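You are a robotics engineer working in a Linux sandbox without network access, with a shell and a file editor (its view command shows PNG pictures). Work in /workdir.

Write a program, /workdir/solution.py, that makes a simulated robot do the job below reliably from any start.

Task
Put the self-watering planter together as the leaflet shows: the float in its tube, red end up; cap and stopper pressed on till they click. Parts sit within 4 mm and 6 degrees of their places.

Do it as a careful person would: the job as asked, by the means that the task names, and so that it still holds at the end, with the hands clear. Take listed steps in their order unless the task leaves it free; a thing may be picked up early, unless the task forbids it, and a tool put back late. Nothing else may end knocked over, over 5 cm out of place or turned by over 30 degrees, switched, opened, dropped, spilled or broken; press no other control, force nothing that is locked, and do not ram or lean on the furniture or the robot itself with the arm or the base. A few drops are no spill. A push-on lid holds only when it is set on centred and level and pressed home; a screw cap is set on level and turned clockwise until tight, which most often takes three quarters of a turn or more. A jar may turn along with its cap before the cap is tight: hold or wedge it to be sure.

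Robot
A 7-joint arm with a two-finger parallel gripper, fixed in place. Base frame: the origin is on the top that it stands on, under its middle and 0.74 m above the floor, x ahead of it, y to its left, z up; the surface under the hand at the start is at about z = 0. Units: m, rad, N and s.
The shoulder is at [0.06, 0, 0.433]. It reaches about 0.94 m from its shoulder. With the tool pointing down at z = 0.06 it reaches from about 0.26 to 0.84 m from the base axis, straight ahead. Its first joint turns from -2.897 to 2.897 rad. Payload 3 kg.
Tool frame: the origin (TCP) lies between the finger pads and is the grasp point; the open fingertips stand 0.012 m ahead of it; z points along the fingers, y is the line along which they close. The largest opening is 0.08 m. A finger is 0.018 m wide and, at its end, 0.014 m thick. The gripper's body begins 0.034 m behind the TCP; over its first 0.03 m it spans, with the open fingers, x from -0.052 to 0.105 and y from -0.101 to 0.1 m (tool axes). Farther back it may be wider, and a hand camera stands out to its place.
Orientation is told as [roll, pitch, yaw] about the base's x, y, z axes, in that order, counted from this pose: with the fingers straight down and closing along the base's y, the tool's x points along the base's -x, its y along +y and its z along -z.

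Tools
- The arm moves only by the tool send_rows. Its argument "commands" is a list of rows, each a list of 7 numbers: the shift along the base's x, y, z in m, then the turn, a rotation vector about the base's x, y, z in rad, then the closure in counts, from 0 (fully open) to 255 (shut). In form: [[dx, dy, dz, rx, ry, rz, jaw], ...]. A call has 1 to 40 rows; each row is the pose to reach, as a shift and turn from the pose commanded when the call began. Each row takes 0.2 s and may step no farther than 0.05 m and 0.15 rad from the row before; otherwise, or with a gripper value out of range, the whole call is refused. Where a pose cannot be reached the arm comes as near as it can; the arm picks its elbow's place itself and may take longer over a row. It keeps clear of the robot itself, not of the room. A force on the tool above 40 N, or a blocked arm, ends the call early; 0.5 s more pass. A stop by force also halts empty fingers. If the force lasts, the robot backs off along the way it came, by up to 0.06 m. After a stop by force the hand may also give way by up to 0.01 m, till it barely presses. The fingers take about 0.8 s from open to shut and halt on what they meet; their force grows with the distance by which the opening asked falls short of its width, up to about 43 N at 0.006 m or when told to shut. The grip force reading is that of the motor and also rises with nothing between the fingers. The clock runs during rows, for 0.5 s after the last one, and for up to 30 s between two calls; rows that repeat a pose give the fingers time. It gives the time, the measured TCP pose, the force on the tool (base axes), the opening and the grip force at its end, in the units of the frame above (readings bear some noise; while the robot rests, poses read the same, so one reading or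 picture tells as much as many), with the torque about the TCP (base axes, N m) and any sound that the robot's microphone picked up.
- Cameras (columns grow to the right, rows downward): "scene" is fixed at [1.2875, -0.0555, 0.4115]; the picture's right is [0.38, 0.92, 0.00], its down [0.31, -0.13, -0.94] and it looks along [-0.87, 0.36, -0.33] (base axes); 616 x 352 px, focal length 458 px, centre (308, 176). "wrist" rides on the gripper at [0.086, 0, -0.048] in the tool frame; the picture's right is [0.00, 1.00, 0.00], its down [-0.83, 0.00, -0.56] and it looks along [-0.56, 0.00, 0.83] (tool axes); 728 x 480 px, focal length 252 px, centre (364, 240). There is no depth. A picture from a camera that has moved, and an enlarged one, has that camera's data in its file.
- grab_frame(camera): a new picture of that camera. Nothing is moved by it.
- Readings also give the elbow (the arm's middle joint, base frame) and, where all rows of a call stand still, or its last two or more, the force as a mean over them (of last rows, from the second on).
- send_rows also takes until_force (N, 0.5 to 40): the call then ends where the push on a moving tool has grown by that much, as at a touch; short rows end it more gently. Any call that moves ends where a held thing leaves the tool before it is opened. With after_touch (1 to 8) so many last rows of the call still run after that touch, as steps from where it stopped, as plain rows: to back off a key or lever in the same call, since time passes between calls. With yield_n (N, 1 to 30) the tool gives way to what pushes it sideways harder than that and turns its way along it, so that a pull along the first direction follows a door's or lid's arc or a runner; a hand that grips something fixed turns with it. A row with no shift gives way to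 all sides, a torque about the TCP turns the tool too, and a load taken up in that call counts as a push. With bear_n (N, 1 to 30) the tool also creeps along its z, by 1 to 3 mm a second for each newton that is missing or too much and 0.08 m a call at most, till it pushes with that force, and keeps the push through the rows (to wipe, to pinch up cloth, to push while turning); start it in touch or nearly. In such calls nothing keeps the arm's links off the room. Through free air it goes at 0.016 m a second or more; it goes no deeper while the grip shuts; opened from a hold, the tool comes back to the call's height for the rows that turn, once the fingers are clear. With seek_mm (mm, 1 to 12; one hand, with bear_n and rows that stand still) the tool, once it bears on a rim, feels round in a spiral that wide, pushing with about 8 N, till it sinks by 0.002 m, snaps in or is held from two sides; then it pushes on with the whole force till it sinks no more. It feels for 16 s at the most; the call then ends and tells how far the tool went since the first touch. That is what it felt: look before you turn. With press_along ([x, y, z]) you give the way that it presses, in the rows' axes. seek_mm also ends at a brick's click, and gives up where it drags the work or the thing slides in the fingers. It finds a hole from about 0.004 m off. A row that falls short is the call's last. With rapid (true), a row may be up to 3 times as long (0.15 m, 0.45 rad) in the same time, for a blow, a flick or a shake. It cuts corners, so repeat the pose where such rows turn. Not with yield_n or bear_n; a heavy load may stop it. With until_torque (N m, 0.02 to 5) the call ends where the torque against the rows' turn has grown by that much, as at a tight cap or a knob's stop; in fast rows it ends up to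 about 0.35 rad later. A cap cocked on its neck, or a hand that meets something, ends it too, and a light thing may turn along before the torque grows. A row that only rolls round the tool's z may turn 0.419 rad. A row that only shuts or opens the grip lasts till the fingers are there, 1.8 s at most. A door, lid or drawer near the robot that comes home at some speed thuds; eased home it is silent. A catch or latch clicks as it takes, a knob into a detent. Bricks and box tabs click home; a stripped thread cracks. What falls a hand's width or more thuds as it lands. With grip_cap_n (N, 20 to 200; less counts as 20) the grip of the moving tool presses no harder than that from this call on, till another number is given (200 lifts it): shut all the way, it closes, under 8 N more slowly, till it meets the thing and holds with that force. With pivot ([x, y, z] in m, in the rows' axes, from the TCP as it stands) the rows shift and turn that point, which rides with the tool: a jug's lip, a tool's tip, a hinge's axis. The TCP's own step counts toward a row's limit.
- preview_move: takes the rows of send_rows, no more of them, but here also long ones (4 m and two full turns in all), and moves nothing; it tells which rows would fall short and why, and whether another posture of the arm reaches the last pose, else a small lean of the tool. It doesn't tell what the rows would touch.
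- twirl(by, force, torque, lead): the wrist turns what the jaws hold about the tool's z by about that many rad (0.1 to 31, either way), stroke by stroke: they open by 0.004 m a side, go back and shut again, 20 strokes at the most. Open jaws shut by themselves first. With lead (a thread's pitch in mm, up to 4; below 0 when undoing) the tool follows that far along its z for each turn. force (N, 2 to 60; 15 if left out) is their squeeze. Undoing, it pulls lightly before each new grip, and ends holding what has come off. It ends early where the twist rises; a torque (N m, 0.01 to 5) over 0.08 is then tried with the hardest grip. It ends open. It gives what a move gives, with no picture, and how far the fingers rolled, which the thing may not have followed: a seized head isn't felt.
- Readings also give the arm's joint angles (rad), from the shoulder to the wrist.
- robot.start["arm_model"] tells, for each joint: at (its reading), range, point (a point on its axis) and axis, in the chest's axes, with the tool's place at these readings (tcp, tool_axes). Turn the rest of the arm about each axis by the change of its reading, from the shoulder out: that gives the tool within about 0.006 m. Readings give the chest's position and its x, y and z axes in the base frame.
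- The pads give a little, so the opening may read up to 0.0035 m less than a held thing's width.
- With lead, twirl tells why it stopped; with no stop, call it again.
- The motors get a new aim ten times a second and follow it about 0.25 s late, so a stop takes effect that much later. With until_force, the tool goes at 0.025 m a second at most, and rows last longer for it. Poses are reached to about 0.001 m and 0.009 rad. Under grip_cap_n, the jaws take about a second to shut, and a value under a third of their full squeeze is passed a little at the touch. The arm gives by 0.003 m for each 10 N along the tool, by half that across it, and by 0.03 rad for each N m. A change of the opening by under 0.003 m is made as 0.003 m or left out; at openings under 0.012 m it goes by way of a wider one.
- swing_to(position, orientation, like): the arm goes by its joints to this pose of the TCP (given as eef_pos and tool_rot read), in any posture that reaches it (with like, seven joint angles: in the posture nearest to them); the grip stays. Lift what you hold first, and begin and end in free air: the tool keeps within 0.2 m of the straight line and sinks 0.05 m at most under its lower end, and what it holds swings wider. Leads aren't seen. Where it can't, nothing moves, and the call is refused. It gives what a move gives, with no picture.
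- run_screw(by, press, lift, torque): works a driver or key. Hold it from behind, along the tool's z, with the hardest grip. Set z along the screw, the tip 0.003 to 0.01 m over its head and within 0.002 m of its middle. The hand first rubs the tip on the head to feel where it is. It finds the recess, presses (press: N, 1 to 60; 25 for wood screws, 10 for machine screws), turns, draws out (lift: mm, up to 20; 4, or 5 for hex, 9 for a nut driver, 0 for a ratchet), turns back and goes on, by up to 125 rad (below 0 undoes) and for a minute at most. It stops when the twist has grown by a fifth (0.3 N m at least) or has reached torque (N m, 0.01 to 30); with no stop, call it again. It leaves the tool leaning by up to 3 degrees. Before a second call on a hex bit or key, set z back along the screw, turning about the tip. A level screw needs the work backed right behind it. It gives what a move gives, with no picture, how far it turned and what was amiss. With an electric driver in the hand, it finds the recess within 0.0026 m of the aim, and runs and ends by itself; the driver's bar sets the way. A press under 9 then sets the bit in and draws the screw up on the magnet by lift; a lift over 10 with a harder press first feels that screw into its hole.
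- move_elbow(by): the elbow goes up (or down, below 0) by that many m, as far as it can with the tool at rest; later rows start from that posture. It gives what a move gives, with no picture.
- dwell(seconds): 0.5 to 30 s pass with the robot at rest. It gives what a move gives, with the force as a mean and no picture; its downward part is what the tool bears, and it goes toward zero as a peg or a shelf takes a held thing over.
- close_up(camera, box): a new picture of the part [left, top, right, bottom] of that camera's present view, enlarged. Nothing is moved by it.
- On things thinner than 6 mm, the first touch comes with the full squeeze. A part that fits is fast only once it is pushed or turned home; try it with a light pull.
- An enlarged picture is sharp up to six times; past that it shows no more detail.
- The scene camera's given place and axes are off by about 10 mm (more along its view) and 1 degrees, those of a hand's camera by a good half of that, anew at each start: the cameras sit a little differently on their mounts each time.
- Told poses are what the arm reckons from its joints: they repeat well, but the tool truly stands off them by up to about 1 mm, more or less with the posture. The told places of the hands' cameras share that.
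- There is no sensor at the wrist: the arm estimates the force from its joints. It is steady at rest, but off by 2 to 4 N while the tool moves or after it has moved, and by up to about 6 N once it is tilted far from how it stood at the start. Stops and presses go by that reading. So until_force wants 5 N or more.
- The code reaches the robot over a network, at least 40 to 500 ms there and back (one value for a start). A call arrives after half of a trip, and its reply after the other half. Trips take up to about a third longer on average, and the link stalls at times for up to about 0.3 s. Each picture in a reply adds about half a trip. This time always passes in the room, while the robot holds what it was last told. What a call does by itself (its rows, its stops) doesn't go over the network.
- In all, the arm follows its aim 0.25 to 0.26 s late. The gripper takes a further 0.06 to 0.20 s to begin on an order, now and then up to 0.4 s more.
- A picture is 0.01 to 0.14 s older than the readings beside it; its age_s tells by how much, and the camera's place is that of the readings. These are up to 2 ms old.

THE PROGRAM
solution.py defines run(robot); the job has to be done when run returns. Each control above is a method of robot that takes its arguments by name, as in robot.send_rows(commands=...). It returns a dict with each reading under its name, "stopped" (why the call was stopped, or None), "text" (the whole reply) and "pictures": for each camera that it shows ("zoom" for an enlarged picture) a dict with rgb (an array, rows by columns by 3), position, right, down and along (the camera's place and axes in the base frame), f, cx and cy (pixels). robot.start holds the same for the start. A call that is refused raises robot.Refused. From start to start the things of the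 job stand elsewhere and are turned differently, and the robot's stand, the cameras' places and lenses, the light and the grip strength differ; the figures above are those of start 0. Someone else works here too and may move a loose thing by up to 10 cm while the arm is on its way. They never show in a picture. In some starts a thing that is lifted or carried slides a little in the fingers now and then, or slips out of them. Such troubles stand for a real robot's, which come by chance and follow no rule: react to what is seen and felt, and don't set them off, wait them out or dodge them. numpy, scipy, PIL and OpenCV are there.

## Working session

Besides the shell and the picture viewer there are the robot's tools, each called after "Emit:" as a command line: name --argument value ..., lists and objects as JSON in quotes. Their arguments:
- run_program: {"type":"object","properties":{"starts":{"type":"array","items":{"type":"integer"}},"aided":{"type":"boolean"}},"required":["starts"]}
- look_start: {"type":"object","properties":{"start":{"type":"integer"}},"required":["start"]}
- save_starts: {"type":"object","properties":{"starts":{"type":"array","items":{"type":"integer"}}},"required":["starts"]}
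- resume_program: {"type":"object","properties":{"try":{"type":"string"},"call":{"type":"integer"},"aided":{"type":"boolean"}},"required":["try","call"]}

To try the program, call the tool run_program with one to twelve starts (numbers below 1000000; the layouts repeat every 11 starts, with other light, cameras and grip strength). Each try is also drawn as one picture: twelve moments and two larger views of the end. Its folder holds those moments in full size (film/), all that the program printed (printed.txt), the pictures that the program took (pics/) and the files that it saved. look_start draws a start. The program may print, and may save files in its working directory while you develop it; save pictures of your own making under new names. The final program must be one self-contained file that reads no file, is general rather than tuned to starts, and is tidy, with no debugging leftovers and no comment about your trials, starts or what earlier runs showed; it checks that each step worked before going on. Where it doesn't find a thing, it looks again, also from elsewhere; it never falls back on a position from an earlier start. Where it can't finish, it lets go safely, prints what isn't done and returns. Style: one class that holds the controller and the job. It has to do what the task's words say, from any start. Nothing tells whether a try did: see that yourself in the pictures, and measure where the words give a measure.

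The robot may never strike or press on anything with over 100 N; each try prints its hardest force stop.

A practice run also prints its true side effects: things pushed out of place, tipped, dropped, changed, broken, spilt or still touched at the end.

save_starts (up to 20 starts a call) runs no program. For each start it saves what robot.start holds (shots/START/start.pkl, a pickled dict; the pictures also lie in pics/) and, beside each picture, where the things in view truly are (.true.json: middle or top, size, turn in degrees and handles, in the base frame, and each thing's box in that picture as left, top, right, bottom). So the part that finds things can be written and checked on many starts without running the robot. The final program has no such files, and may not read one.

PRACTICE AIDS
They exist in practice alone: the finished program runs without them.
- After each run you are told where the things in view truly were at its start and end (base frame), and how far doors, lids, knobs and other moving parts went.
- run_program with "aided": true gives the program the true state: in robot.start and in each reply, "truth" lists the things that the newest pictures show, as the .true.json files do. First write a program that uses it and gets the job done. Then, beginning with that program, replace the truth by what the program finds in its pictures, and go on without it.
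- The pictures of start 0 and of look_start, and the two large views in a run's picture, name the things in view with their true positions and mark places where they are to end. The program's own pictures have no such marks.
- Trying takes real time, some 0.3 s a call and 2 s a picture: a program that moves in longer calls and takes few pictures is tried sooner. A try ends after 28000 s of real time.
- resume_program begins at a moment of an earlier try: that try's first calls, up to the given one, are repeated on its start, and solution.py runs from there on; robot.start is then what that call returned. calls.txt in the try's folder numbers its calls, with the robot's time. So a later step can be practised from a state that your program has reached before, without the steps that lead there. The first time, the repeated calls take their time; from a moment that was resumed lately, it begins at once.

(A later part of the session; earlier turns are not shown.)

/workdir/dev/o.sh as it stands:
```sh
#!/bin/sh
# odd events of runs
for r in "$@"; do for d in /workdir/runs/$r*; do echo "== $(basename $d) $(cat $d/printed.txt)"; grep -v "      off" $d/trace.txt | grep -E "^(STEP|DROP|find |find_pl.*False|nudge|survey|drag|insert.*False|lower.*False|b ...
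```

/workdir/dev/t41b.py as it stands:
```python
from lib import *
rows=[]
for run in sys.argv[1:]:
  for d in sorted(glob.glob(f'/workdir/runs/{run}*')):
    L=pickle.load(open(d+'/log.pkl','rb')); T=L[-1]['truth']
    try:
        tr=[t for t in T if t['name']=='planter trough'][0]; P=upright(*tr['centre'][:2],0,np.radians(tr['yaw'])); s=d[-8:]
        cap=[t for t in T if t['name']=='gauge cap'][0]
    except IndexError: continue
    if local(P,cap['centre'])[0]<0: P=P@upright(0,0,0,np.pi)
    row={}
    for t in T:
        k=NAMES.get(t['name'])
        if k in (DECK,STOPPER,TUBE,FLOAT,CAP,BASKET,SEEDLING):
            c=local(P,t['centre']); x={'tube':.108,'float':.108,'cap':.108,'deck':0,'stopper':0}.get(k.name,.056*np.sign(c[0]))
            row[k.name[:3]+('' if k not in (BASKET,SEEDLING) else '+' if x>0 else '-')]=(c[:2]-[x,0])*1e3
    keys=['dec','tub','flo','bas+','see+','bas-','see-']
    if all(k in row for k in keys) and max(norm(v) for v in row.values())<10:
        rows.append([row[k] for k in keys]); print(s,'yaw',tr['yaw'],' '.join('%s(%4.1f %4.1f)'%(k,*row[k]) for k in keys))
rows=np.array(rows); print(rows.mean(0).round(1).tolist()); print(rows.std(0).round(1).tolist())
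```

Emit:
run_program --starts '[276,283,286,287,288,289,290,291,292,293,294,295]' --aided true

```text
start 276: the program ran to its end; ended at 696 s after 264 calls; force stops 0; side effects: none; picture: runs/076_start276/film.png
truly, at the start (base frame, m): planter trough middle [0.312, 0.268, 0.035], turned 1.0 degrees; planter deck middle [0.007, 0.296, 0.012], turned 24.0 degrees; gauge tube middle [0.545, 0.235, 0.061], turned 0.0 degrees; gauge float middle [0.605, 0.235, 0.053], turned 0.0 degrees; net basket middle [0.535, 0.315, 0.032], turned 0.0 degrees; seedling plug middle [0.675, 0.315, 0.056], turned 0.0 degrees; net basket middle [0.607, 0.315, 0.032], turned 0.0 degrees; seedling plug middle [0.738, 0.315, 0.056], turned 0.0 degrees; filler stopper middle [0.735, 0.235, 0.021], turned 0.0 degrees; gauge cap middle [0.67, 0.235, 0.016], turned 0.0 degrees
truly, at the end (base frame, m): planter trough middle [0.312, 0.268, 0.035], turned 1.0 degrees; planter deck middle [0.313, 0.267, 0.07], turned 1.0 degrees; gauge tube middle [0.421, 0.27, 0.062], turned 1.0 degrees; net basket middle [0.368, 0.268, 0.051], turned -89.0 degrees; seedling plug middle [0.367, 0.267, 0.079], turned 1.0 degrees; net basket middle [0.258, 0.266, 0.051], turned 15.0 degrees; seedling plug middle [0.259, 0.264, 0.079], turned 1.0 degrees; filler stopper middle [0.313, 0.267, 0.084], turned 0.0 degrees; gauge cap middle [0.421, 0.27, 0.111], turned 1.0 degrees; yellow t-shirt middle [0.426, 0.508, 0.032], its own corners (two of the hem, then the upper outer ends) [[0.431, 0.429, 0.001], [0.422, 0.501, 0.001], [0.524, 0.557, 0.001], [0.349, 0.453, 0.001]], the middle of its top edge [0.448, 0.592, 0.005], 20% lying open; planter leaflet middle [0.023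, 0.537, 0.133], turned 4.0 degrees

start 283: the program ran to its end; ended at 600 s after 230 calls; force stops 0; side effects: none; picture: runs/076_start283/film.png
truly, at the start (base frame, m): planter trough middle [0.016, 0.448, 0.035], turned 28.0 degrees; planter deck middle [-0.226, 0.197, 0.012], turned 66.0 degrees; gauge tube middle [0.219, 0.552, 0.061], turned 45.0 degrees; gauge float middle [0.262, 0.594, 0.053], turned 45.0 degrees; net basket middle [0.155, 0.601, 0.032], turned 45.0 degrees; seedling plug middle [0.254, 0.7, 0.056], turned 45.0 degrees; net basket middle [0.206, 0.652, 0.032], turned 45.0 degrees; seedling plug middle [0.299, 0.745, 0.056], turned 45.0 degrees; filler stopper middle [0.353, 0.686, 0.021], turned 45.0 degrees; gauge cap middle [0.307, 0.64, 0.016], turned 45.0 degrees
truly, at the end (base frame, m): planter trough middle [0.016, 0.448, 0.035], turned 28.0 degrees; planter deck middle [0.016, 0.449, 0.07], turned 28.0 degrees; gauge tube middle [0.111, 0.499, 0.062], turned 43.0 degrees; gauge float middle [0.11, 0.499, 0.058], turned 44.0 degrees; net basket middle [0.066, 0.476, 0.051], turned 118.0 degrees; seedling plug middle [0.065, 0.475, 0.079], turned 29.0 degrees; net basket middle [-0.034, 0.423, 0.051], turned 43.0 degrees; seedling plug middle [-0.033, 0.422, 0.079], turned 28.0 degrees; filler stopper middle [0.016, 0.449, 0.084], turned 35.0 degrees; gauge cap middle [0.111, 0.499, 0.111], turned 43.0 degrees; yellow t-shirt middle [-0.058, 0.66, 0.032], its own corners (two of the hem, then the upper outer ends) [[0.001, 0.608, 0.001], [-0.056, 0.652, 0.001], [-0.024, 0.765, 0.001], [-0.074, 0.567, 0.001]], the middle of its top edge [-0.102, 0.735, 0.005], 20% lying open; seedling board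 middle [0.251, 0.647, 0.018], turned 45.0 degrees

start 286: the program ran to its end; ended at 652 s after 246 calls; force stops 0; side effects: none; picture: runs/076_start286/film.png
truly, at the start (base frame, m): planter trough middle [0.444, 0.282, 0.035], turned 2.0 degrees; planter deck middle [0.131, 0.299, 0.012], turned 24.0 degrees; gauge tube middle [0.645, 0.235, 0.061], turned 0.0 degrees; gauge float middle [0.705, 0.235, 0.053], turned 0.0 degrees; net basket middle [0.635, 0.315, 0.032], turned 0.0 degrees; seedling plug middle [0.775, 0.315, 0.056], turned 0.0 degrees; net basket middle [0.707, 0.315, 0.032], turned 0.0 degrees; seedling plug middle [0.838, 0.315, 0.056], turned 0.0 degrees; filler stopper middle [0.835, 0.235, 0.021], turned 0.0 degrees; gauge cap middle [0.77, 0.235, 0.016], turned 0.0 degrees
truly, at the end (base frame, m): planter trough middle [0.444, 0.282, 0.035], turned 2.0 degrees; planter deck middle [0.445, 0.281, 0.07], turned 2.0 degrees; gauge tube middle [0.554, 0.284, 0.062], turned 1.0 degrees; gauge float middle [0.555, 0.285, 0.058], turned 5.0 degrees; net basket middle [0.5, 0.282, 0.051], turned -96.0 degrees; seedling plug middle [0.5, 0.282, 0.079], turned 3.0 degrees; net basket middle [0.389, 0.279, 0.051], turned 8.0 degrees; seedling plug middle [0.388, 0.279, 0.079], turned 1.0 degrees; filler stopper middle [0.445, 0.281, 0.084], turned 32.0 degrees; gauge cap middle [0.554, 0.284, 0.111], turned 1.0 degrees; yellow t-shirt middle [0.526, 0.508, 0.032], its own corners (two of the hem, then the upper outer ends) [[0.531, 0.429, 0.001], [0.522, 0.501, 0.001], [0.624, 0.557, 0.001], [0.449, 0.453, 0.001]], the middle of its top edge [0.548, 0.592, 0.005], 20% lying open; seedling board middle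 [0.735, 0.28, 0.018], turned 0.0 degrees

start 287: the program ran to its end; ended at 535 s after 197 calls; force stops 0; side effects: none; picture: runs/076_start287/film.png
truly, at the start (base frame, m): planter trough middle [0.312, 0.268, 0.035], turned 1.0 degrees; planter deck middle [0.007, 0.296, 0.012], turned 24.0 degrees; gauge tube middle [0.545, 0.235, 0.061], turned 0.0 degrees; gauge float middle [0.605, 0.235, 0.053], turned 0.0 degrees; net basket middle [0.535, 0.315, 0.032], turned 0.0 degrees; seedling plug middle [0.675, 0.315, 0.056], turned 0.0 degrees; net basket middle [0.607, 0.315, 0.032], turned 0.0 degrees; seedling plug middle [0.738, 0.315, 0.056], turned 0.0 degrees; filler stopper middle [0.735, 0.235, 0.021], turned 0.0 degrees; gauge cap middle [0.67, 0.235, 0.016], turned 0.0 degrees; yellow t-shirt middle [0.426, 0.508, 0.032], its own corners (two of the hem, then the upper outer ends) [[0.43, 0.429, 0.001], [0.422, 0.501, 0.001], [0.524, 0.557, 0.001], [0.349, 0.453, 0.001]], the middle of its top edge [0.448, 0.592, 0.005], 20% lying open; planter leaflet middle [0.023, 0.537, 0.133], turned 4.0 degrees
truly, at the end (base frame, m): planter trough middle [0.312, 0.268, 0.035], turned 1.0 degrees; planter deck middle [0.313, 0.267, 0.07], turned 1.0 degrees; gauge tube middle [0.421, 0.27, 0.062], turned 2.0 degrees; gauge float middle [0.421, 0.27, 0.058], turned 1.0 degrees; net basket middle [0.368, 0.269, 0.051], turned -88.0 degrees; seedling plug middle [0.368, 0.269, 0.079], turned 1.0 degrees; net basket middle [0.258, 0.266, 0.051], turned 16.0 degrees; seedling plug middle [0.257, 0.267, 0.079], turned 1.0 degrees; filler stopper middle [0.313, 0.267, 0.084], turned 1.0 degrees; gauge cap middle [0.421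, 0.27, 0.111], turned 0.0 degrees; yellow t-shirt middle [0.426, 0.508, 0.032], its own corners (two of the hem, then the upper outer ends) [[0.43, 0.429, 0.001], [0.422, 0.501, 0.001], [0.524, 0.557, 0.001], [0.349, 0.453, 0.001]], the middle of its top edge [0.448, 0.592, 0.005], 20% lying open; seedling board middle [0.635, 0.28, 0.018], turned 0.0 degrees

start 288: the program ran to its end; ended at 514 s after 209 calls; force stops 0; side effects: none; picture: runs/076_start288/film.png
truly, at the start (base frame, m): planter trough middle [0.423, 0.297, 0.035], turned -3.0 degrees; planter deck middle [0.12, 0.291, 0.012], turned -18.0 degrees; gauge tube middle [0.645, 0.235, 0.061], turned 0.0 degrees; gauge float middle [0.705, 0.235, 0.053], turned 0.0 degrees; net basket middle [0.635, 0.315, 0.032], turned 0.0 degrees; seedling plug middle [0.775, 0.315, 0.056], turned 0.0 degrees; net basket middle [0.707, 0.315, 0.032], turned 0.0 degrees; seedling plug middle [0.838, 0.315, 0.056], turned 0.0 degrees; filler stopper middle [0.835, 0.235, 0.021], turned 0.0 degrees; gauge cap middle [0.77, 0.235, 0.016], turned 0.0 degrees
truly, at the end (base frame, m): planter trough middle [0.423, 0.297, 0.035], turned -3.0 degrees; planter deck middle [0.424, 0.298, 0.07], turned -3.0 degrees; gauge tube middle [0.533, 0.293, 0.062], turned -3.0 degrees; gauge float middle [0.533, 0.292, 0.058], turned -4.0 degrees; net basket middle [0.48, 0.295, 0.051], turned -86.0 degrees; seedling plug middle [0.48, 0.294, 0.079], turned -5.0 degrees; net basket middle [0.368, 0.301, 0.051], turned -18.0 degrees; seedling plug middle [0.368, 0.301, 0.079], turned -4.0 degrees; filler stopper middle [0.424, 0.298, 0.084], turned 4.0 degrees; gauge cap middle [0.533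, 0.293, 0.111], turned 5.0 degrees; yellow t-shirt middle [0.526, 0.508, 0.032], its own corners (two of the hem, then the upper outer ends) [[0.531, 0.429, 0.001], [0.522, 0.501, 0.001], [0.624, 0.557, 0.001], [0.449, 0.453, 0.001]], the middle of its top edge [0.548, 0.592, 0.005], 20% lying open; seedling board middle [0.735, 0.28, 0.018], turned 0.0 degrees; planter leaflet middle [0.165, 0.531, 0.133], turned 6.0 degrees

start 289: the program ran to its end; ended at 578 s after 232 calls; force stops 0; side effects: none; picture: runs/076_start289/film.png
truly, at the start (base frame, m): planter trough middle [0.427, 0.294, 0.035], turned 4.0 degrees; planter deck middle [0.112, 0.265, 0.012], turned -18.0 degrees; gauge tube middle [0.645, 0.235, 0.061], turned 0.0 degrees; gauge float middle [0.705, 0.235, 0.053], turned 0.0 degrees; net basket middle [0.635, 0.315, 0.032], turned 0.0 degrees; seedling plug middle [0.775, 0.315, 0.056], turned 0.0 degrees; net basket middle [0.707, 0.315, 0.032], turned 0.0 degrees; seedling plug middle [0.838, 0.315, 0.056], turned 0.0 degrees; filler stopper middle [0.835, 0.235, 0.021], turned 0.0 degrees; gauge cap middle [0.77, 0.235, 0.016], turned 0.0 degrees; planter leaflet middle [0.195, 0.527, 0.133], turned -2.0 degrees; yellow t-shirt middle [0.526, 0.508, 0.032], its own corners (two of the hem, then the upper outer ends) [[0.53, 0.429, 0.001], [0.522, 0.501, 0.001], [0.624, 0.557, 0.001], [0.449, 0.453, 0.001]], the middle of its top edge [0.548, 0.592, 0.005], 20% lying open
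truly, at the end (base frame, m): planter trough middle [0.427, 0.294, 0.035], turned 4.0 degrees; planter deck middle [0.426, 0.293, 0.07], turned 4.0 degrees; gauge tube middle [0.534, 0.3, 0.062], turned -6.0 degrees; gauge float middle [0.533, 0.3, 0.058], turned 4.0 degrees; net basket middle [0.481, 0.298, 0.051], turned 12.0 degrees; seedling plug middle [0.483, 0.298, 0.079], turned 3.0 degrees; net basket middle [0.372, 0.289, 0.051], turned 25.0 degrees; seedling plug middle [0.373, 0.288, 0.079], turned 6.0 degrees; filler stopper middle [0.426, 0.293, 0.084], turned -11.0 degrees; gauge cap middle [0.534, 0.3, 0.111], turned 4.0 degrees; yellow t-shirt middle [0.526, 0.508, 0.032], its own corners (two of the hem, then the upper outer ends) [[0.53, 0.429, 0.001], [0.522, 0.501, 0.001], [0.624, 0.557, 0.001], [0.449, 0.453, 0.001]], the middle of its top edge [0.548, 0.592, 0.005], 20% lying open; seedling board middle [0.735, 0.28, 0.018], turned 0.0 degrees; planter leaflet middle [0.195, 0.527, 0.133], turned -2.0 degrees

start 290: the program ran to its end; ended at 775 s after 310 calls; force stops 0; side effects: none; picture: runs/076_start290/film.png
truly, at the start (base frame, m): planter trough middle [0.403, 0.262, 0.035], turned 11.0 degrees; planter deck middle [0.079, 0.27, 0.012], turned 14.0 degrees; gauge tube middle [0.645, 0.235, 0.061], turned 0.0 degrees; gauge float middle [0.705, 0.235, 0.053], turned 0.0 degrees; net basket middle [0.635, 0.315, 0.032], turned 0.0 degrees; seedling plug middle [0.775, 0.315, 0.056], turned 0.0 degrees; net basket middle [0.707, 0.315, 0.032], turned 0.0 degrees; seedling plug middle [0.838, 0.315, 0.056], turned 0.0 degrees; filler stopper middle [0.835, 0.235, 0.021], turned 0.0 degrees; gauge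 cap middle [0.77, 0.235, 0.016], turned 0.0 degrees; planter leaflet middle [0.112, 0.524, 0.133], turned -2.0 degrees; yellow t-shirt middle [0.526, 0.508, 0.032], its own corners (two of the hem, then the upper outer ends) [[0.531, 0.429, 0.001], [0.522, 0.501, 0.001], [0.624, 0.557, 0.001], [0.449, 0.453, 0.001]], the middle of its top edge [0.548, 0.592, 0.005], 20% lying open
truly, at the end (base frame, m): planter trough middle [0.403, 0.262, 0.035], turned 11.0 degrees; planter deck middle [0.405, 0.261, 0.07], turned 11.0 degrees; gauge tube middle [0.511, 0.281, 0.062], turned 2.0 degrees; gauge float middle [0.512, 0.279, 0.058], turned 4.0 degrees; net basket middle [0.46, 0.271, 0.051], turned -72.0 degrees; seedling plug middle [0.46, 0.27, 0.079], turned 12.0 degrees; net basket middle [0.349, 0.251, 0.051], turned -4.0 degrees; seedling plug middle [0.348, 0.251, 0.079], turned 10.0 degrees; filler stopper middle [0.405, 0.261, 0.084], turned -2.0 degrees; gauge cap middle [0.511, 0.281, 0.111], turned 11.0 degrees; yellow t-shirt middle [0.526, 0.508, 0.032], its own corners (two of the hem, then the upper outer ends) [[0.531, 0.429, 0.001], [0.522, 0.501, 0.001], [0.624, 0.557, 0.001], [0.449, 0.453, 0.001]], the middle of its top edge [0.548, 0.592, 0.005], 20% lying open; seedling board middle [0.735, 0.28, 0.018], turned 0.0 degrees

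start 291: the program ran to its end; ended at 535 s after 215 calls; force stops 0; side effects: none; picture: runs/076_start291/film.png
truly, at the start (base frame, m): planter trough middle [0.408, 0.297, 0.035], turned 3.0 degrees; planter deck middle [0.098, 0.261, 0.012], turned 16.0 degrees; gauge tube middle [0.645, 0.235, 0.061], turned 0.0 degrees; gauge float middle [0.705, 0.235, 0.053], turned 0.0 degrees; net basket middle [0.635, 0.315, 0.032], turned 0.0 degrees; seedling plug middle [0.775, 0.315, 0.056], turned 0.0 degrees; net basket middle [0.707, 0.315, 0.032], turned 0.0 degrees; seedling plug middle [0.838, 0.315, 0.056], turned 0.0 degrees; filler stopper middle [0.835, 0.235, 0.021], turned 0.0 degrees; gauge cap middle [0.77, 0.235, 0.016], turned 0.0 degrees
truly, at the end (base frame, m): planter trough middle [0.409, 0.297, 0.035], turned 3.0 degrees; planter deck middle [0.41, 0.297, 0.07], turned 3.0 degrees; gauge tube middle [0.518, 0.304, 0.062], turned -4.0 degrees; gauge float middle [0.519, 0.304, 0.058], turned 4.0 degrees; net basket middle [0.466, 0.3, 0.051], turned 0.0 degrees; seedling plug middle [0.467, 0.301, 0.079], turned 4.0 degrees; net basket middle [0.354, 0.293, 0.051], turned 19.0 degrees; seedling plug middle [0.352, 0.294, 0.079], turned 2.0 degrees; filler stopper middle [0.41, 0.297, 0.084], turned -10.0 degrees; gauge cap middle [0.518, 0.304, 0.111], turned 11.0 degrees; yellow t-shirt middle [0.526, 0.508, 0.032], its own corners (two of the hem, then the upper outer ends) [[0.531, 0.429, 0.001], [0.522, 0.501, 0.001], [0.624, 0.557, 0.001], [0.449, 0.453, 0.001]], the middle of its top edge [0.548, 0.592, 0.005], 20% lying open; seedling board middle [0.735, 0.28, 0.018], turned 0.0 degrees; planter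 leaflet middle [0.139, 0.53, 0.133], turned 9.0 degrees

start 292: the program ran to its end; ended at 789 s after 302 calls; force stops 0; side effects: none; picture: runs/076_start292/film.png
truly, at the start (base frame, m): planter trough middle [0.305, 0.3, 0.035], turned -11.0 degrees; planter deck middle [0.012, 0.276, 0.012], turned 16.0 degrees; gauge tube middle [0.544, 0.229, 0.061], turned 0.0 degrees; gauge float middle [0.604, 0.229, 0.053], turned 0.0 degrees; net basket middle [0.534, 0.309, 0.032], turned 0.0 degrees; seedling plug middle [0.674, 0.31, 0.056], turned 0.0 degrees; net basket middle [0.606, 0.309, 0.032], turned 0.0 degrees; seedling plug middle [0.737, 0.31, 0.056], turned 0.0 degrees; filler stopper middle [0.734, 0.23, 0.021], turned 0.0 degrees; gauge cap middle [0.669, 0.23, 0.016], turned 0.0 degrees; yellow t-shirt middle [0.426, 0.508, 0.032], its own corners (two of the hem, then the upper outer ends) [[0.431, 0.429, 0.001], [0.422, 0.501, 0.001], [0.524, 0.557, 0.001], [0.349, 0.453, 0.001]], the middle of its top edge [0.448, 0.592, 0.005], 20% lying open; planter leaflet middle [0.041, 0.533, 0.133], turned 3.0 degrees
truly, at the end (base frame, m): planter trough middle [0.305, 0.3, 0.035], turned -11.0 degrees; planter deck middle [0.304, 0.301, 0.07], turned -11.0 degrees; gauge tube middle [0.41, 0.28, 0.062], turned 4.0 degrees; gauge float middle [0.41, 0.279, 0.058], turned 6.0 degrees; net basket middle [0.36, 0.289, 0.051], turned -102.0 degrees; seedling plug middle [0.359, 0.288, 0.079], turned -11.0 degrees; net basket middle [0.25, 0.311, 0.051], turned -6.0 degrees; seedling plug middle [0.248, 0.311, 0.079], turned -12.0 degrees; filler stopper middle [0.304, 0.301, 0.084], turned -4.0 degrees; gauge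 cap middle [0.41, 0.28, 0.111], turned 8.0 degrees; planter leaflet middle [0.041, 0.533, 0.133], turned 3.0 degrees; yellow t-shirt middle [0.426, 0.508, 0.032], its own corners (two of the hem, then the upper outer ends) [[0.431, 0.429, 0.001], [0.422, 0.501, 0.001], [0.524, 0.557, 0.001], [0.349, 0.453, 0.001]], the middle of its top edge [0.448, 0.592, 0.005], 20% lying open
truly, parts that move: brown carton front bottom flap turns from 90 (shut) to 0 (open) degrees: 0 at the start, 0 to 0 on the way, 0 at the end; brown carton left bottom flap turns from 90 (shut) to 0 (open) degrees: 0 at the start, 0 to 0 on the way, 0 at the end

start 293: the program ran to its end; ended at 508 s after 219 calls; force stops 0; side effects: none; picture: runs/076_start293/film.png
truly, at the start (base frame, m): planter trough middle [0.305, 0.265, 0.035], turned -13.0 degrees; planter deck middle [0.007, 0.274, 0.012], turned 7.0 degrees; gauge tube middle [0.545, 0.235, 0.061], turned 0.0 degrees; gauge float middle [0.605, 0.235, 0.053], turned 0.0 degrees; net basket middle [0.535, 0.315, 0.032], turned 0.0 degrees; seedling plug middle [0.675, 0.315, 0.056], turned 0.0 degrees; net basket middle [0.607, 0.315, 0.032], turned 0.0 degrees; seedling plug middle [0.738, 0.315, 0.056], turned 0.0 degrees; filler stopper middle [0.735, 0.235, 0.021], turned 0.0 degrees; gauge cap middle [0.67, 0.235, 0.016], turned 0.0 degrees; seedling board middle [0.635, 0.28, 0.018], turned 0.0 degrees
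truly, at the end (base frame, m): planter trough middle [0.305, 0.265, 0.035], turned -13.0 degrees; planter deck middle [0.306, 0.265, 0.07], turned -13.0 degrees; gauge tube middle [0.412, 0.24, 0.062], turned 3.0 degrees; gauge float middle [0.412, 0.24, 0.058], turned 3.0 degrees; net basket middle [0.36, 0.251, 0.051], turned -103.0 degrees; seedling plug middle [0.359, 0.251, 0.079], turned -13.0 degrees; net basket middle [0.25, 0.276, 0.051], turned 9.0 degrees; seedling plug middle [0.251, 0.276, 0.079], turned -13.0 degrees; filler stopper middle [0.306, 0.265, 0.084], turned -6.0 degrees; gauge cap middle [0.412, 0.24, 0.111], turned 2.0 degrees; yellow t-shirt middle [0.426, 0.508, 0.032], its own corners (two of the hem, then the upper outer ends) [[0.431, 0.429, 0.001], [0.422, 0.501, 0.001], [0.524, 0.557, 0.001], [0.349, 0.453, 0.001]], the middle of its top edge [0.448, 0.592, 0.005], 20% lying open; planter leaflet middle [-0.015, 0.529, 0.133], turned -7.0 degrees

start 294: the program ran to its end; ended at 735 s after 278 calls; force stops 0; side effects: none; picture: runs/076_start294/film.png
truly, at the start (base frame, m): planter trough middle [0.016, 0.448, 0.035], turned 28.0 degrees; planter deck middle [-0.226, 0.197, 0.012], turned 66.0 degrees; gauge tube middle [0.219, 0.552, 0.061], turned 45.0 degrees; gauge float middle [0.262, 0.594, 0.053], turned 45.0 degrees; net basket middle [0.155, 0.601, 0.032], turned 45.0 degrees; seedling plug middle [0.254, 0.7, 0.056], turned 45.0 degrees; net basket middle [0.206, 0.652, 0.032], turned 45.0 degrees; seedling plug middle [0.299, 0.745, 0.056], turned 45.0 degrees; filler stopper middle [0.353, 0.686, 0.021], turned 45.0 degrees; gauge cap middle [0.307, 0.64, 0.016], turned 45.0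 degrees; planter leaflet middle [-0.358, 0.409, 0.133], turned 52.0 degrees; yellow t-shirt middle [-0.058, 0.66, 0.032], its own corners (two of the hem, then the upper outer ends) [[0.001, 0.608, 0.001], [-0.056, 0.652, 0.001], [-0.024, 0.765, 0.001], [-0.074, 0.567, 0.001]], the middle of its top edge [-0.102, 0.735, 0.005], 20% lying open
truly, at the end (base frame, m): planter trough middle [0.016, 0.448, 0.035], turned 28.0 degrees; planter deck middle [0.016, 0.448, 0.07], turned 28.0 degrees; gauge tube middle [0.111, 0.5, 0.062], turned 44.0 degrees; gauge float middle [0.111, 0.5, 0.058], turned 43.0 degrees; net basket middle [0.066, 0.475, 0.051], turned 118.0 degrees; seedling plug middle [0.065, 0.474, 0.079], turned 28.0 degrees; net basket middle [-0.034, 0.422, 0.051], turned 50.0 degrees; seedling plug middle [-0.034, 0.422, 0.079], turned 27.0 degrees; filler stopper middle [0.016, 0.448, 0.084], turned 35.0 degrees; gauge cap middle [0.111, 0.5, 0.111], turned 41.0 degrees; yellow t-shirt middle [-0.058, 0.66, 0.032], its own corners (two of the hem, then the upper outer ends) [[0.001, 0.608, 0.001], [-0.056, 0.652, 0.001], [-0.024, 0.765, 0.001], [-0.074, 0.567, 0.001]], the middle of its top edge [-0.102, 0.735, 0.005], 20% lying open; seedling board middle [0.251, 0.647, 0.018], turned 45.0 degrees

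start 295: the program ran to its end; ended at 618 s after 216 calls; force stops 0; side effects: none; picture: runs/076_start295/film.png
truly, at the start (base frame, m): planter trough middle [0.408, 0.262, 0.035], turned 8.0 degrees; planter deck middle [0.068, 0.274, 0.012], turned -8.0 degrees; gauge tube middle [0.645, 0.235, 0.061], turned 0.0 degrees; gauge float middle [0.705, 0.235, 0.053], turned 0.0 degrees; net basket middle [0.635, 0.315, 0.032], turned 0.0 degrees; seedling plug middle [0.775, 0.315, 0.056], turned 0.0 degrees; net basket middle [0.707, 0.315, 0.032], turned 0.0 degrees; seedling plug middle [0.838, 0.315, 0.056], turned 0.0 degrees; filler stopper middle [0.835, 0.235, 0.021], turned 0.0 degrees; gauge cap middle [0.77, 0.235, 0.016], turned 0.0 degrees; seedling board middle [0.735, 0.28, 0.018], turned 0.0 degrees; yellow t-shirt middle [0.526, 0.508, 0.032], its own corners (two of the hem, then the upper outer ends) [[0.531, 0.429, 0.001], [0.522, 0.501, 0.001], [0.624, 0.557, 0.001], [0.449, 0.453, 0.001]], the middle of its top edge [0.548, 0.592, 0.005], 20% lying open
truly, at the end (base frame, m): planter trough middle [0.408, 0.262, 0.035], turned 8.0 degrees; planter deck middle [0.409, 0.264, 0.07], turned 9.0 degrees; gauge tube middle [0.516, 0.28, 0.062], turned 2.0 degrees; gauge float middle [0.517, 0.28, 0.058], turned 0.0 degrees; net basket middle [0.465, 0.273, 0.051], turned -74.0 degrees; seedling plug middle [0.465, 0.271, 0.079], turned 8.0 degrees; net basket middle [0.352, 0.255, 0.051], turned -6.0 degrees; seedling plug middle [0.352, 0.256, 0.079], turned 10.0 degrees; filler stopper middle [0.409, 0.264, 0.084], turned -6.0 degrees; gauge cap middle [0.516, 0.28, 0.111], turned 16.0 degrees; yellow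 t-shirt middle [0.526, 0.508, 0.032], its own corners (two of the hem, then the upper outer ends) [[0.531, 0.429, 0.001], [0.522, 0.501, 0.001], [0.624, 0.557, 0.001], [0.449, 0.453, 0.001]], the middle of its top edge [0.548, 0.592, 0.005], 20% lying open; seedling board middle [0.735, 0.28, 0.018], turned 0.0 degrees
```

```bash
cd /workdir; ls runs | tail -30; dev/o.sh 076; cd dev; python3 t41b.py 076
```

```text
074_start268
074_start269
074_start270
074_start271
074_start272
074_start273
074_start274
075_start275
075_start276
075_start277
075_start278
075_start279
075_start280
075_start281
075_start282
075_start283
075_start284
075_start285
076_start276
076_start283
076_start286
076_start287
076_start288
076_start289
076_start290
076_start291
076_start292
076_start293
076_start294
076_start295
== 076_start276 
survey #23 dec#30 sto#48 tub#70 flo#87 cap#104 bas#122 bas#139 see#157 #168 left the insert #169 False seedling find #182 True seedling err[ 0.4 -0.7 0.9] dyaw0.7 tilt29.7/30 pick #192 True seedling aside find #209 True seedling err[ 0.2 -0.1 0.3] dyaw-0.5 nudge #235 True [-0.002 -0. 0. 0.804 0. 0. ] seedling err[-1.6 -0.8 0.6] d see#236 
== 076_start283 
survey #24 dec#31 drag #43 deck err[19.2 70.1 0. ] dyaw4.6 find #58 True deck err[-0.5 -0.7 1.3] dyaw-0.1 sto#77 tub#97 flo#114 cap#131 bas#149 bas#166 see#183 see#201 
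== 076_start286 
survey #24 dec#31 sto#49 lower #64 False stopper [ 0.8 -0.1 33.4] 0 tub#91 find #110 True tube err[0.9 0. 0. ] flo#127 cap#144 bas#162 bas#179 see#197 see#214 
== 076_start287 
survey #19 dec#26 sto#44 tub#64 flo#81 cap#98 bas#117 bas#134 see#151 see#169 
== 076_start288 
survey #24 dec#31 sto#48 tub#71 flo#91 cap#108 bas#126 bas#143 see#160 see#177 
== 076_start289 
survey #24 dec#31 sto#48 tub#69 flo#89 cap#106 sight_planter #118 False_ deck err[-0. 0.3 1.4] dyaw-0.2 sight_planter #124 False_ deck err[-0. 0.3 1.4] dyaw-0.2 bas#131 bas#148 between_fingers #155 False_ basket err[ 1.7 1.5 -0. ] find #167 True basket err[-0.5 1.7 0. ] see#183 see#200 
== 076_start290 
survey #24 dec#31 refresh #35 False deck err[47.6 16.3 -0. ] dyaw0.2 find #46 True deck err[-0.3 -0.9 0.6] dyaw0.4 #56 left the find #75 True deck err[-0.3 -0.6 0.4] dyaw0.3 sto#93 tub#115 #129 left the insert #130 False tube find #143 True tube err[-0.6 0.4 0. ] flo#160 cap#177 sight_planter #189 False deck err[ 0.1 -0. 0.4] dyaw0.4 bas#201 bas#218 see#235 #244 left the find #258 True seedling err[-0.8 0.9 0.2] dyaw-0.1 see#276 
== 076_start291 
survey #24 dec#31 sto#50 tub#71 flo#91 cap#108 sight_planter #120 False deck err[ 1.5 -1. 0.3] dyaw0.3 bas#132 bas#149 see#166 see#183 
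== 076_start292 
survey #29 dec#36 sto#54 tub#74 flo#91 cap#108 bas#125 bas#142 see#159 #170 left the insert #171 False seedling find #187 True seedling err[-1.3 -0.6 -0.1] dyaw-3.3 tilt96.6/95 pick #196 True seedling aside insert #199 False seedling insert #199 False seedling insert #199 False seedling insert #199 False seedling insert #199 False seedling find #221 True seedling err[-1. 0.5 -0.5] dyaw-1.4 tilt85.2/84 pick #230 True seedling aside find #247 True seedling err[-0.7 -0.1 0.3] dyaw0.4 nudge #273 True [-0.001 -0.002 0. 0.685 0. 0. ] seedling err[-1.2 -2. 1.1] d see#274 
== 076_start293 
survey #26 dec#33 sto#51 tub#74 flo#91 cap#108 bas#126 bas#143 see#160 nudge #190 True [-0. 0. 0. -0.646 0. 0. ] seedling err[-1.1 -0.6 1.1] d see#191 
== 076_start294 
survey #32 dec#42 drag #54 deck err[13.1 54.8 0. ] dyaw7.3 find #66 True deck err[-0.2 -1.3 1.5] dyaw-0.5 drag #78 deck err[ 5.6 54.2 1.5] dyaw9.0 find #89 True deck err[-0.6 -2. 2.2] dyaw-0.6 sto#108 tub#142 flo#162 cap#179 bas#197 bas#214 see#231 see#249 
== 076_start295 
survey #27 dec#34 sto#51 tub#71 flo#91 cap#108 sight_planter #120 False deck err[ 1.3 -0.6 0.1] dyaw0.4 bas#132 bas#149 see#166 see#184 
start276 yaw 1.0 dec( 1.0 -1.0) tub( 1.0  0.1) flo( 2.0  0.1) bas+(-0.0 -1.0) see+(-1.0 -2.0) bas-( 2.0 -1.1) see-( 2.9 -3.1)
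start283 yaw 28.0 dec( 0.5  0.9) tub(-0.2  0.4) flo(-1.1  0.9) bas+( 1.3  1.2) see+(-0.1  0.8) bas-( 0.1  1.4) see-( 0.5  0.0)
start286 yaw 2.0 dec( 1.0 -1.0) tub( 2.0 -1.8) flo( 3.0 -0.9) bas+(-0.0 -2.0) see+(-0.0 -2.0) bas-( 0.9 -1.1) see-(-0.1 -1.0)
start287 yaw 1.0 dec( 1.0 -1.0) tub( 1.0  0.1) flo( 1.0  0.1) bas+( 0.0  0.0) see+( 0.0  0.0) bas-( 2.0 -1.1) see-( 1.0 -0.0)
start288 yaw -3.0 dec( 0.9  1.1) tub( 2.1  1.8) flo( 2.1  0.8) bas+( 1.0  1.0) see+( 1.1 -0.0) bas-( 0.9  1.1) see-( 0.9  1.1)
start289 yaw 4.0 dec(-1.1 -0.9) tub(-0.8 -1.5) flo(-1.8 -1.4) bas+(-1.9  0.2) see+( 0.1  0.1) bas-( 0.8 -1.2) see-( 1.7 -2.2)
start290 yaw 11.0 dec( 1.8 -1.4) tub( 1.6 -2.0) flo( 2.2 -4.1) bas+( 1.7 -2.0) see+( 1.5 -3.0) bas-( 0.9 -0.5) see-(-0.1 -0.3)
start291 yaw 3.0 dec( 1.0 -0.1) tub( 1.2  1.3) flo( 2.2  1.2) bas+( 1.1  0.0) see+( 2.1  1.0) bas-( 0.9 -1.1) see-(-1.1 -0.0)
start292 yaw -11.0 dec(-1.2  0.8) tub(-1.1  0.4) flo(-0.9 -0.6) bas+( 0.1 -0.3) see+(-0.7 -1.5) bas-(-0.1  0.3) see-(-2.1 -0.1)
start293 yaw -13.0 dec( 1.0  0.2) tub( 1.9 -0.3) flo( 1.9 -0.3) bas+( 0.7 -1.3) see+(-0.2 -1.5) bas-(-0.1 -1.7) see-( 0.9 -1.4)
start294 yaw 28.0 dec( 0.0  0.0) tub( 0.3  1.3) flo( 0.3  1.3) bas+( 0.8  0.4) see+(-0.5 -0.0) bas-(-0.4  0.5) see-(-0.4  0.5)
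start295 yaw 8.0 dec( 1.3  1.8) tub( 1.5  2.8) flo( 2.4  2.7) bas+( 2.0  3.0) see+( 1.7  1.0) bas-(-0.4  0.9) see-(-0.3  1.9)
[[0.6, -0.1], [0.9, 0.2], [1.1, -0.0], [0.6, -0.1], [0.3, -0.6], [0.6, -0.3], [0.3, -0.4]]
[[0.9, 1.0], [1.0, 1.4], [1.5, 1.6], [1.0, 1.4], [1.0, 1.3], [0.8, 1.0], [1.2, 1.3]]
```

```bash
cd /workdir; wc -l src/*.py; grep -n "def \|^class " src/d_job.py | head -120; cat dev/t41b.py
```

```text
   303 src/a_geometry.py
   249 src/b_parts.py
   476 src/c_vision.py
  1193 src/d_job.py
  2221 total
11:def among(pose, poses):
16:def thing(number, kind):
21:def seat(kind, carrier, offset, depth=0.0, drop=(0, 0), clicks=False, rest=np.eye(4)):
30:def seat_place(target, spin=0.0):
35:def askew(place, target):
41:class PlanterAssembler:
42:    def __init__(self, robot):
67:    def measured_pose(self, yaw):
70:    def rows_to(self, poses):
79:    def send(self, poses, **options):
90:    def move(self, poses, step=0.04, **options):
106:    def follow(self, route):
117:    def unwind(self, patience=1.0):
137:    def swing(self, position, bearing):
147:    def creep(self, pose, step, force):
157:    def grip(self, opening):
161:    def in_reach(self, poses):
167:    def load_place(self):
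172:    def strain(self, pose):
176:    def crowds_wrist(self, pose, margin):
185:    def obstacles(self, without=(), near=None):
191:    def bodies(self, opening, load=None):
195:    def ground(self, point):
201:    def routes(self, start, goal, opening, load=None, without=()):
229:    def route_to(self, goal, then=(), first=()):
235:    def low_way(self, goal):
239:        def free(pose):
242:        def cost(way):
253:    def approaches(self, pose, bodies, obstacles, floor=True):
266:    def holds(self, item):
285:    def releases(self, item, grasp, width, target, yaw):
316:    def way_out(self, item, hold):
325:        def judge(cell, path):
332:    def plan(self, item, target, holds):
354:    def complete(self, item, hold):
364:    def tow_paths(self, hole):
370:        def judge(cell, path):
392:    def plan_tow(self, hole):
412:    def ways_into_open(self, item):
418:        def free(shift):
421:        def worth(shift):
431:    def plan_shove(self, item):
465:    def plans(self, item, target):
480:    def hindrances(self, item):
492:    def free_seats(self, item):
510:    def look(self, around=None):
527:    def hover_over(self, point, range_, yaw=None, lean=0.4):
545:    def candidates(self, view, item, rests, near, radius):
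553:    def adopt(self, view, item, near, radius):
563:    def confirm(self, view, item, slack=0.0):
572:    def refresh(self, view, wanted):
590:    def find_board(self, views):
601:    def follow_board(self, view):
613:    def stations(self):
629:    def set_row(self, place, margin=0.0):
633:    def survey(self):
661:    def study(self, views, view):
689:    def forget_strays(self):
699:    def unexplained(self, pairs):
707:    def find(self, item):
743:    def hints(self, view, item, near, radius):
748:    def search_points(self, last, likely):
757:    def look_for(self, item, around=None):
763:    def side_views(self, item, point):
769:    def find_planter(self):
795:    def uncovered(self, view):
800:    def shift_assembly(self, base, place):
808:    def sight_planter(self, view):
821:    def sight_load(self, view):
844:    def pick(self, item, plans):
883:    def drag(self, item, path, hold):
896:    def descend(self, pose):
900:    def between_fingers(self, item):
907:    def close_on(self, item, hold, pose):
920:    def nudge(self, handle, change, moved):
944:    def draw_planter_from(self, item):
949:        def gap(shift, obstacles=skin):
961:    def insert(self, target):
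991:    def bring_over(self, target):
1001:    def lower(self, target, home, drop, spots):
1019:    def press(self, level):
1029:    def press_home(self, item):
1049:    def let_go(self, opening, way):
1054:    def put_aside(self):
1066:    def inspect(self, item, target):
1091:    def make_room(self, item):
1105:    def build_in(self, target):
1136:    def finish(self, item, target):
1149:    def assemble(self):
1166:    def check_over(self, done):
1178:    def run(self):
1192:def run(robot):
from lib import *
rows=[]
for run in sys.argv[1:]:
  for d in sorted(glob.glob(f'/workdir/runs/{run}*')):
    L=pickle.load(open(d+'/log.pkl','rb')); T=L[-1]['truth']
    try:
        tr=[t for t in T if t['name']=='planter trough'][0]; P=upright(*tr['centre'][:2],0,np.radians(tr['yaw'])); s=d[-8:]
        cap=[t for t in T if t['name']=='gauge cap'][0]
    except IndexError: continue
    if local(P,cap['centre'])[0]<0: P=P@upright(0,0,0,np.pi)
    row={}
    for t in T:
        k=NAMES.get(t['name'])
        if k in (DECK,STOPPER,TUBE,FLOAT,CAP,BASKET,SEEDLING):
            c=local(P,t['centre']); x={'tube':.108,'float':.108,'cap':.108,'deck':0,'stopper':0}.get(k.name,.056*np.sign(c[0]))
            row[k.name[:3]+('' if k not in (BASKET,SEEDLING) else '+' if x>0 else '-')]=(c[:2]-[x,0])*1e3
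    keys=['dec','tub','flo','bas+','see+','bas-','see-']
    if all(k in row for k in keys) and max(norm(v) for v in row.values())<10:
        rows.append([row[k] for k in keys]); print(s,'yaw',tr['yaw'],' '.join('%s(%4.1f %4.1f)'%(k,*row[k]) for k in keys))
rows=np.array(rows); print(rows.mean(0).round(1).tolist()); print(rows.std(0).round(1).tolist())
```

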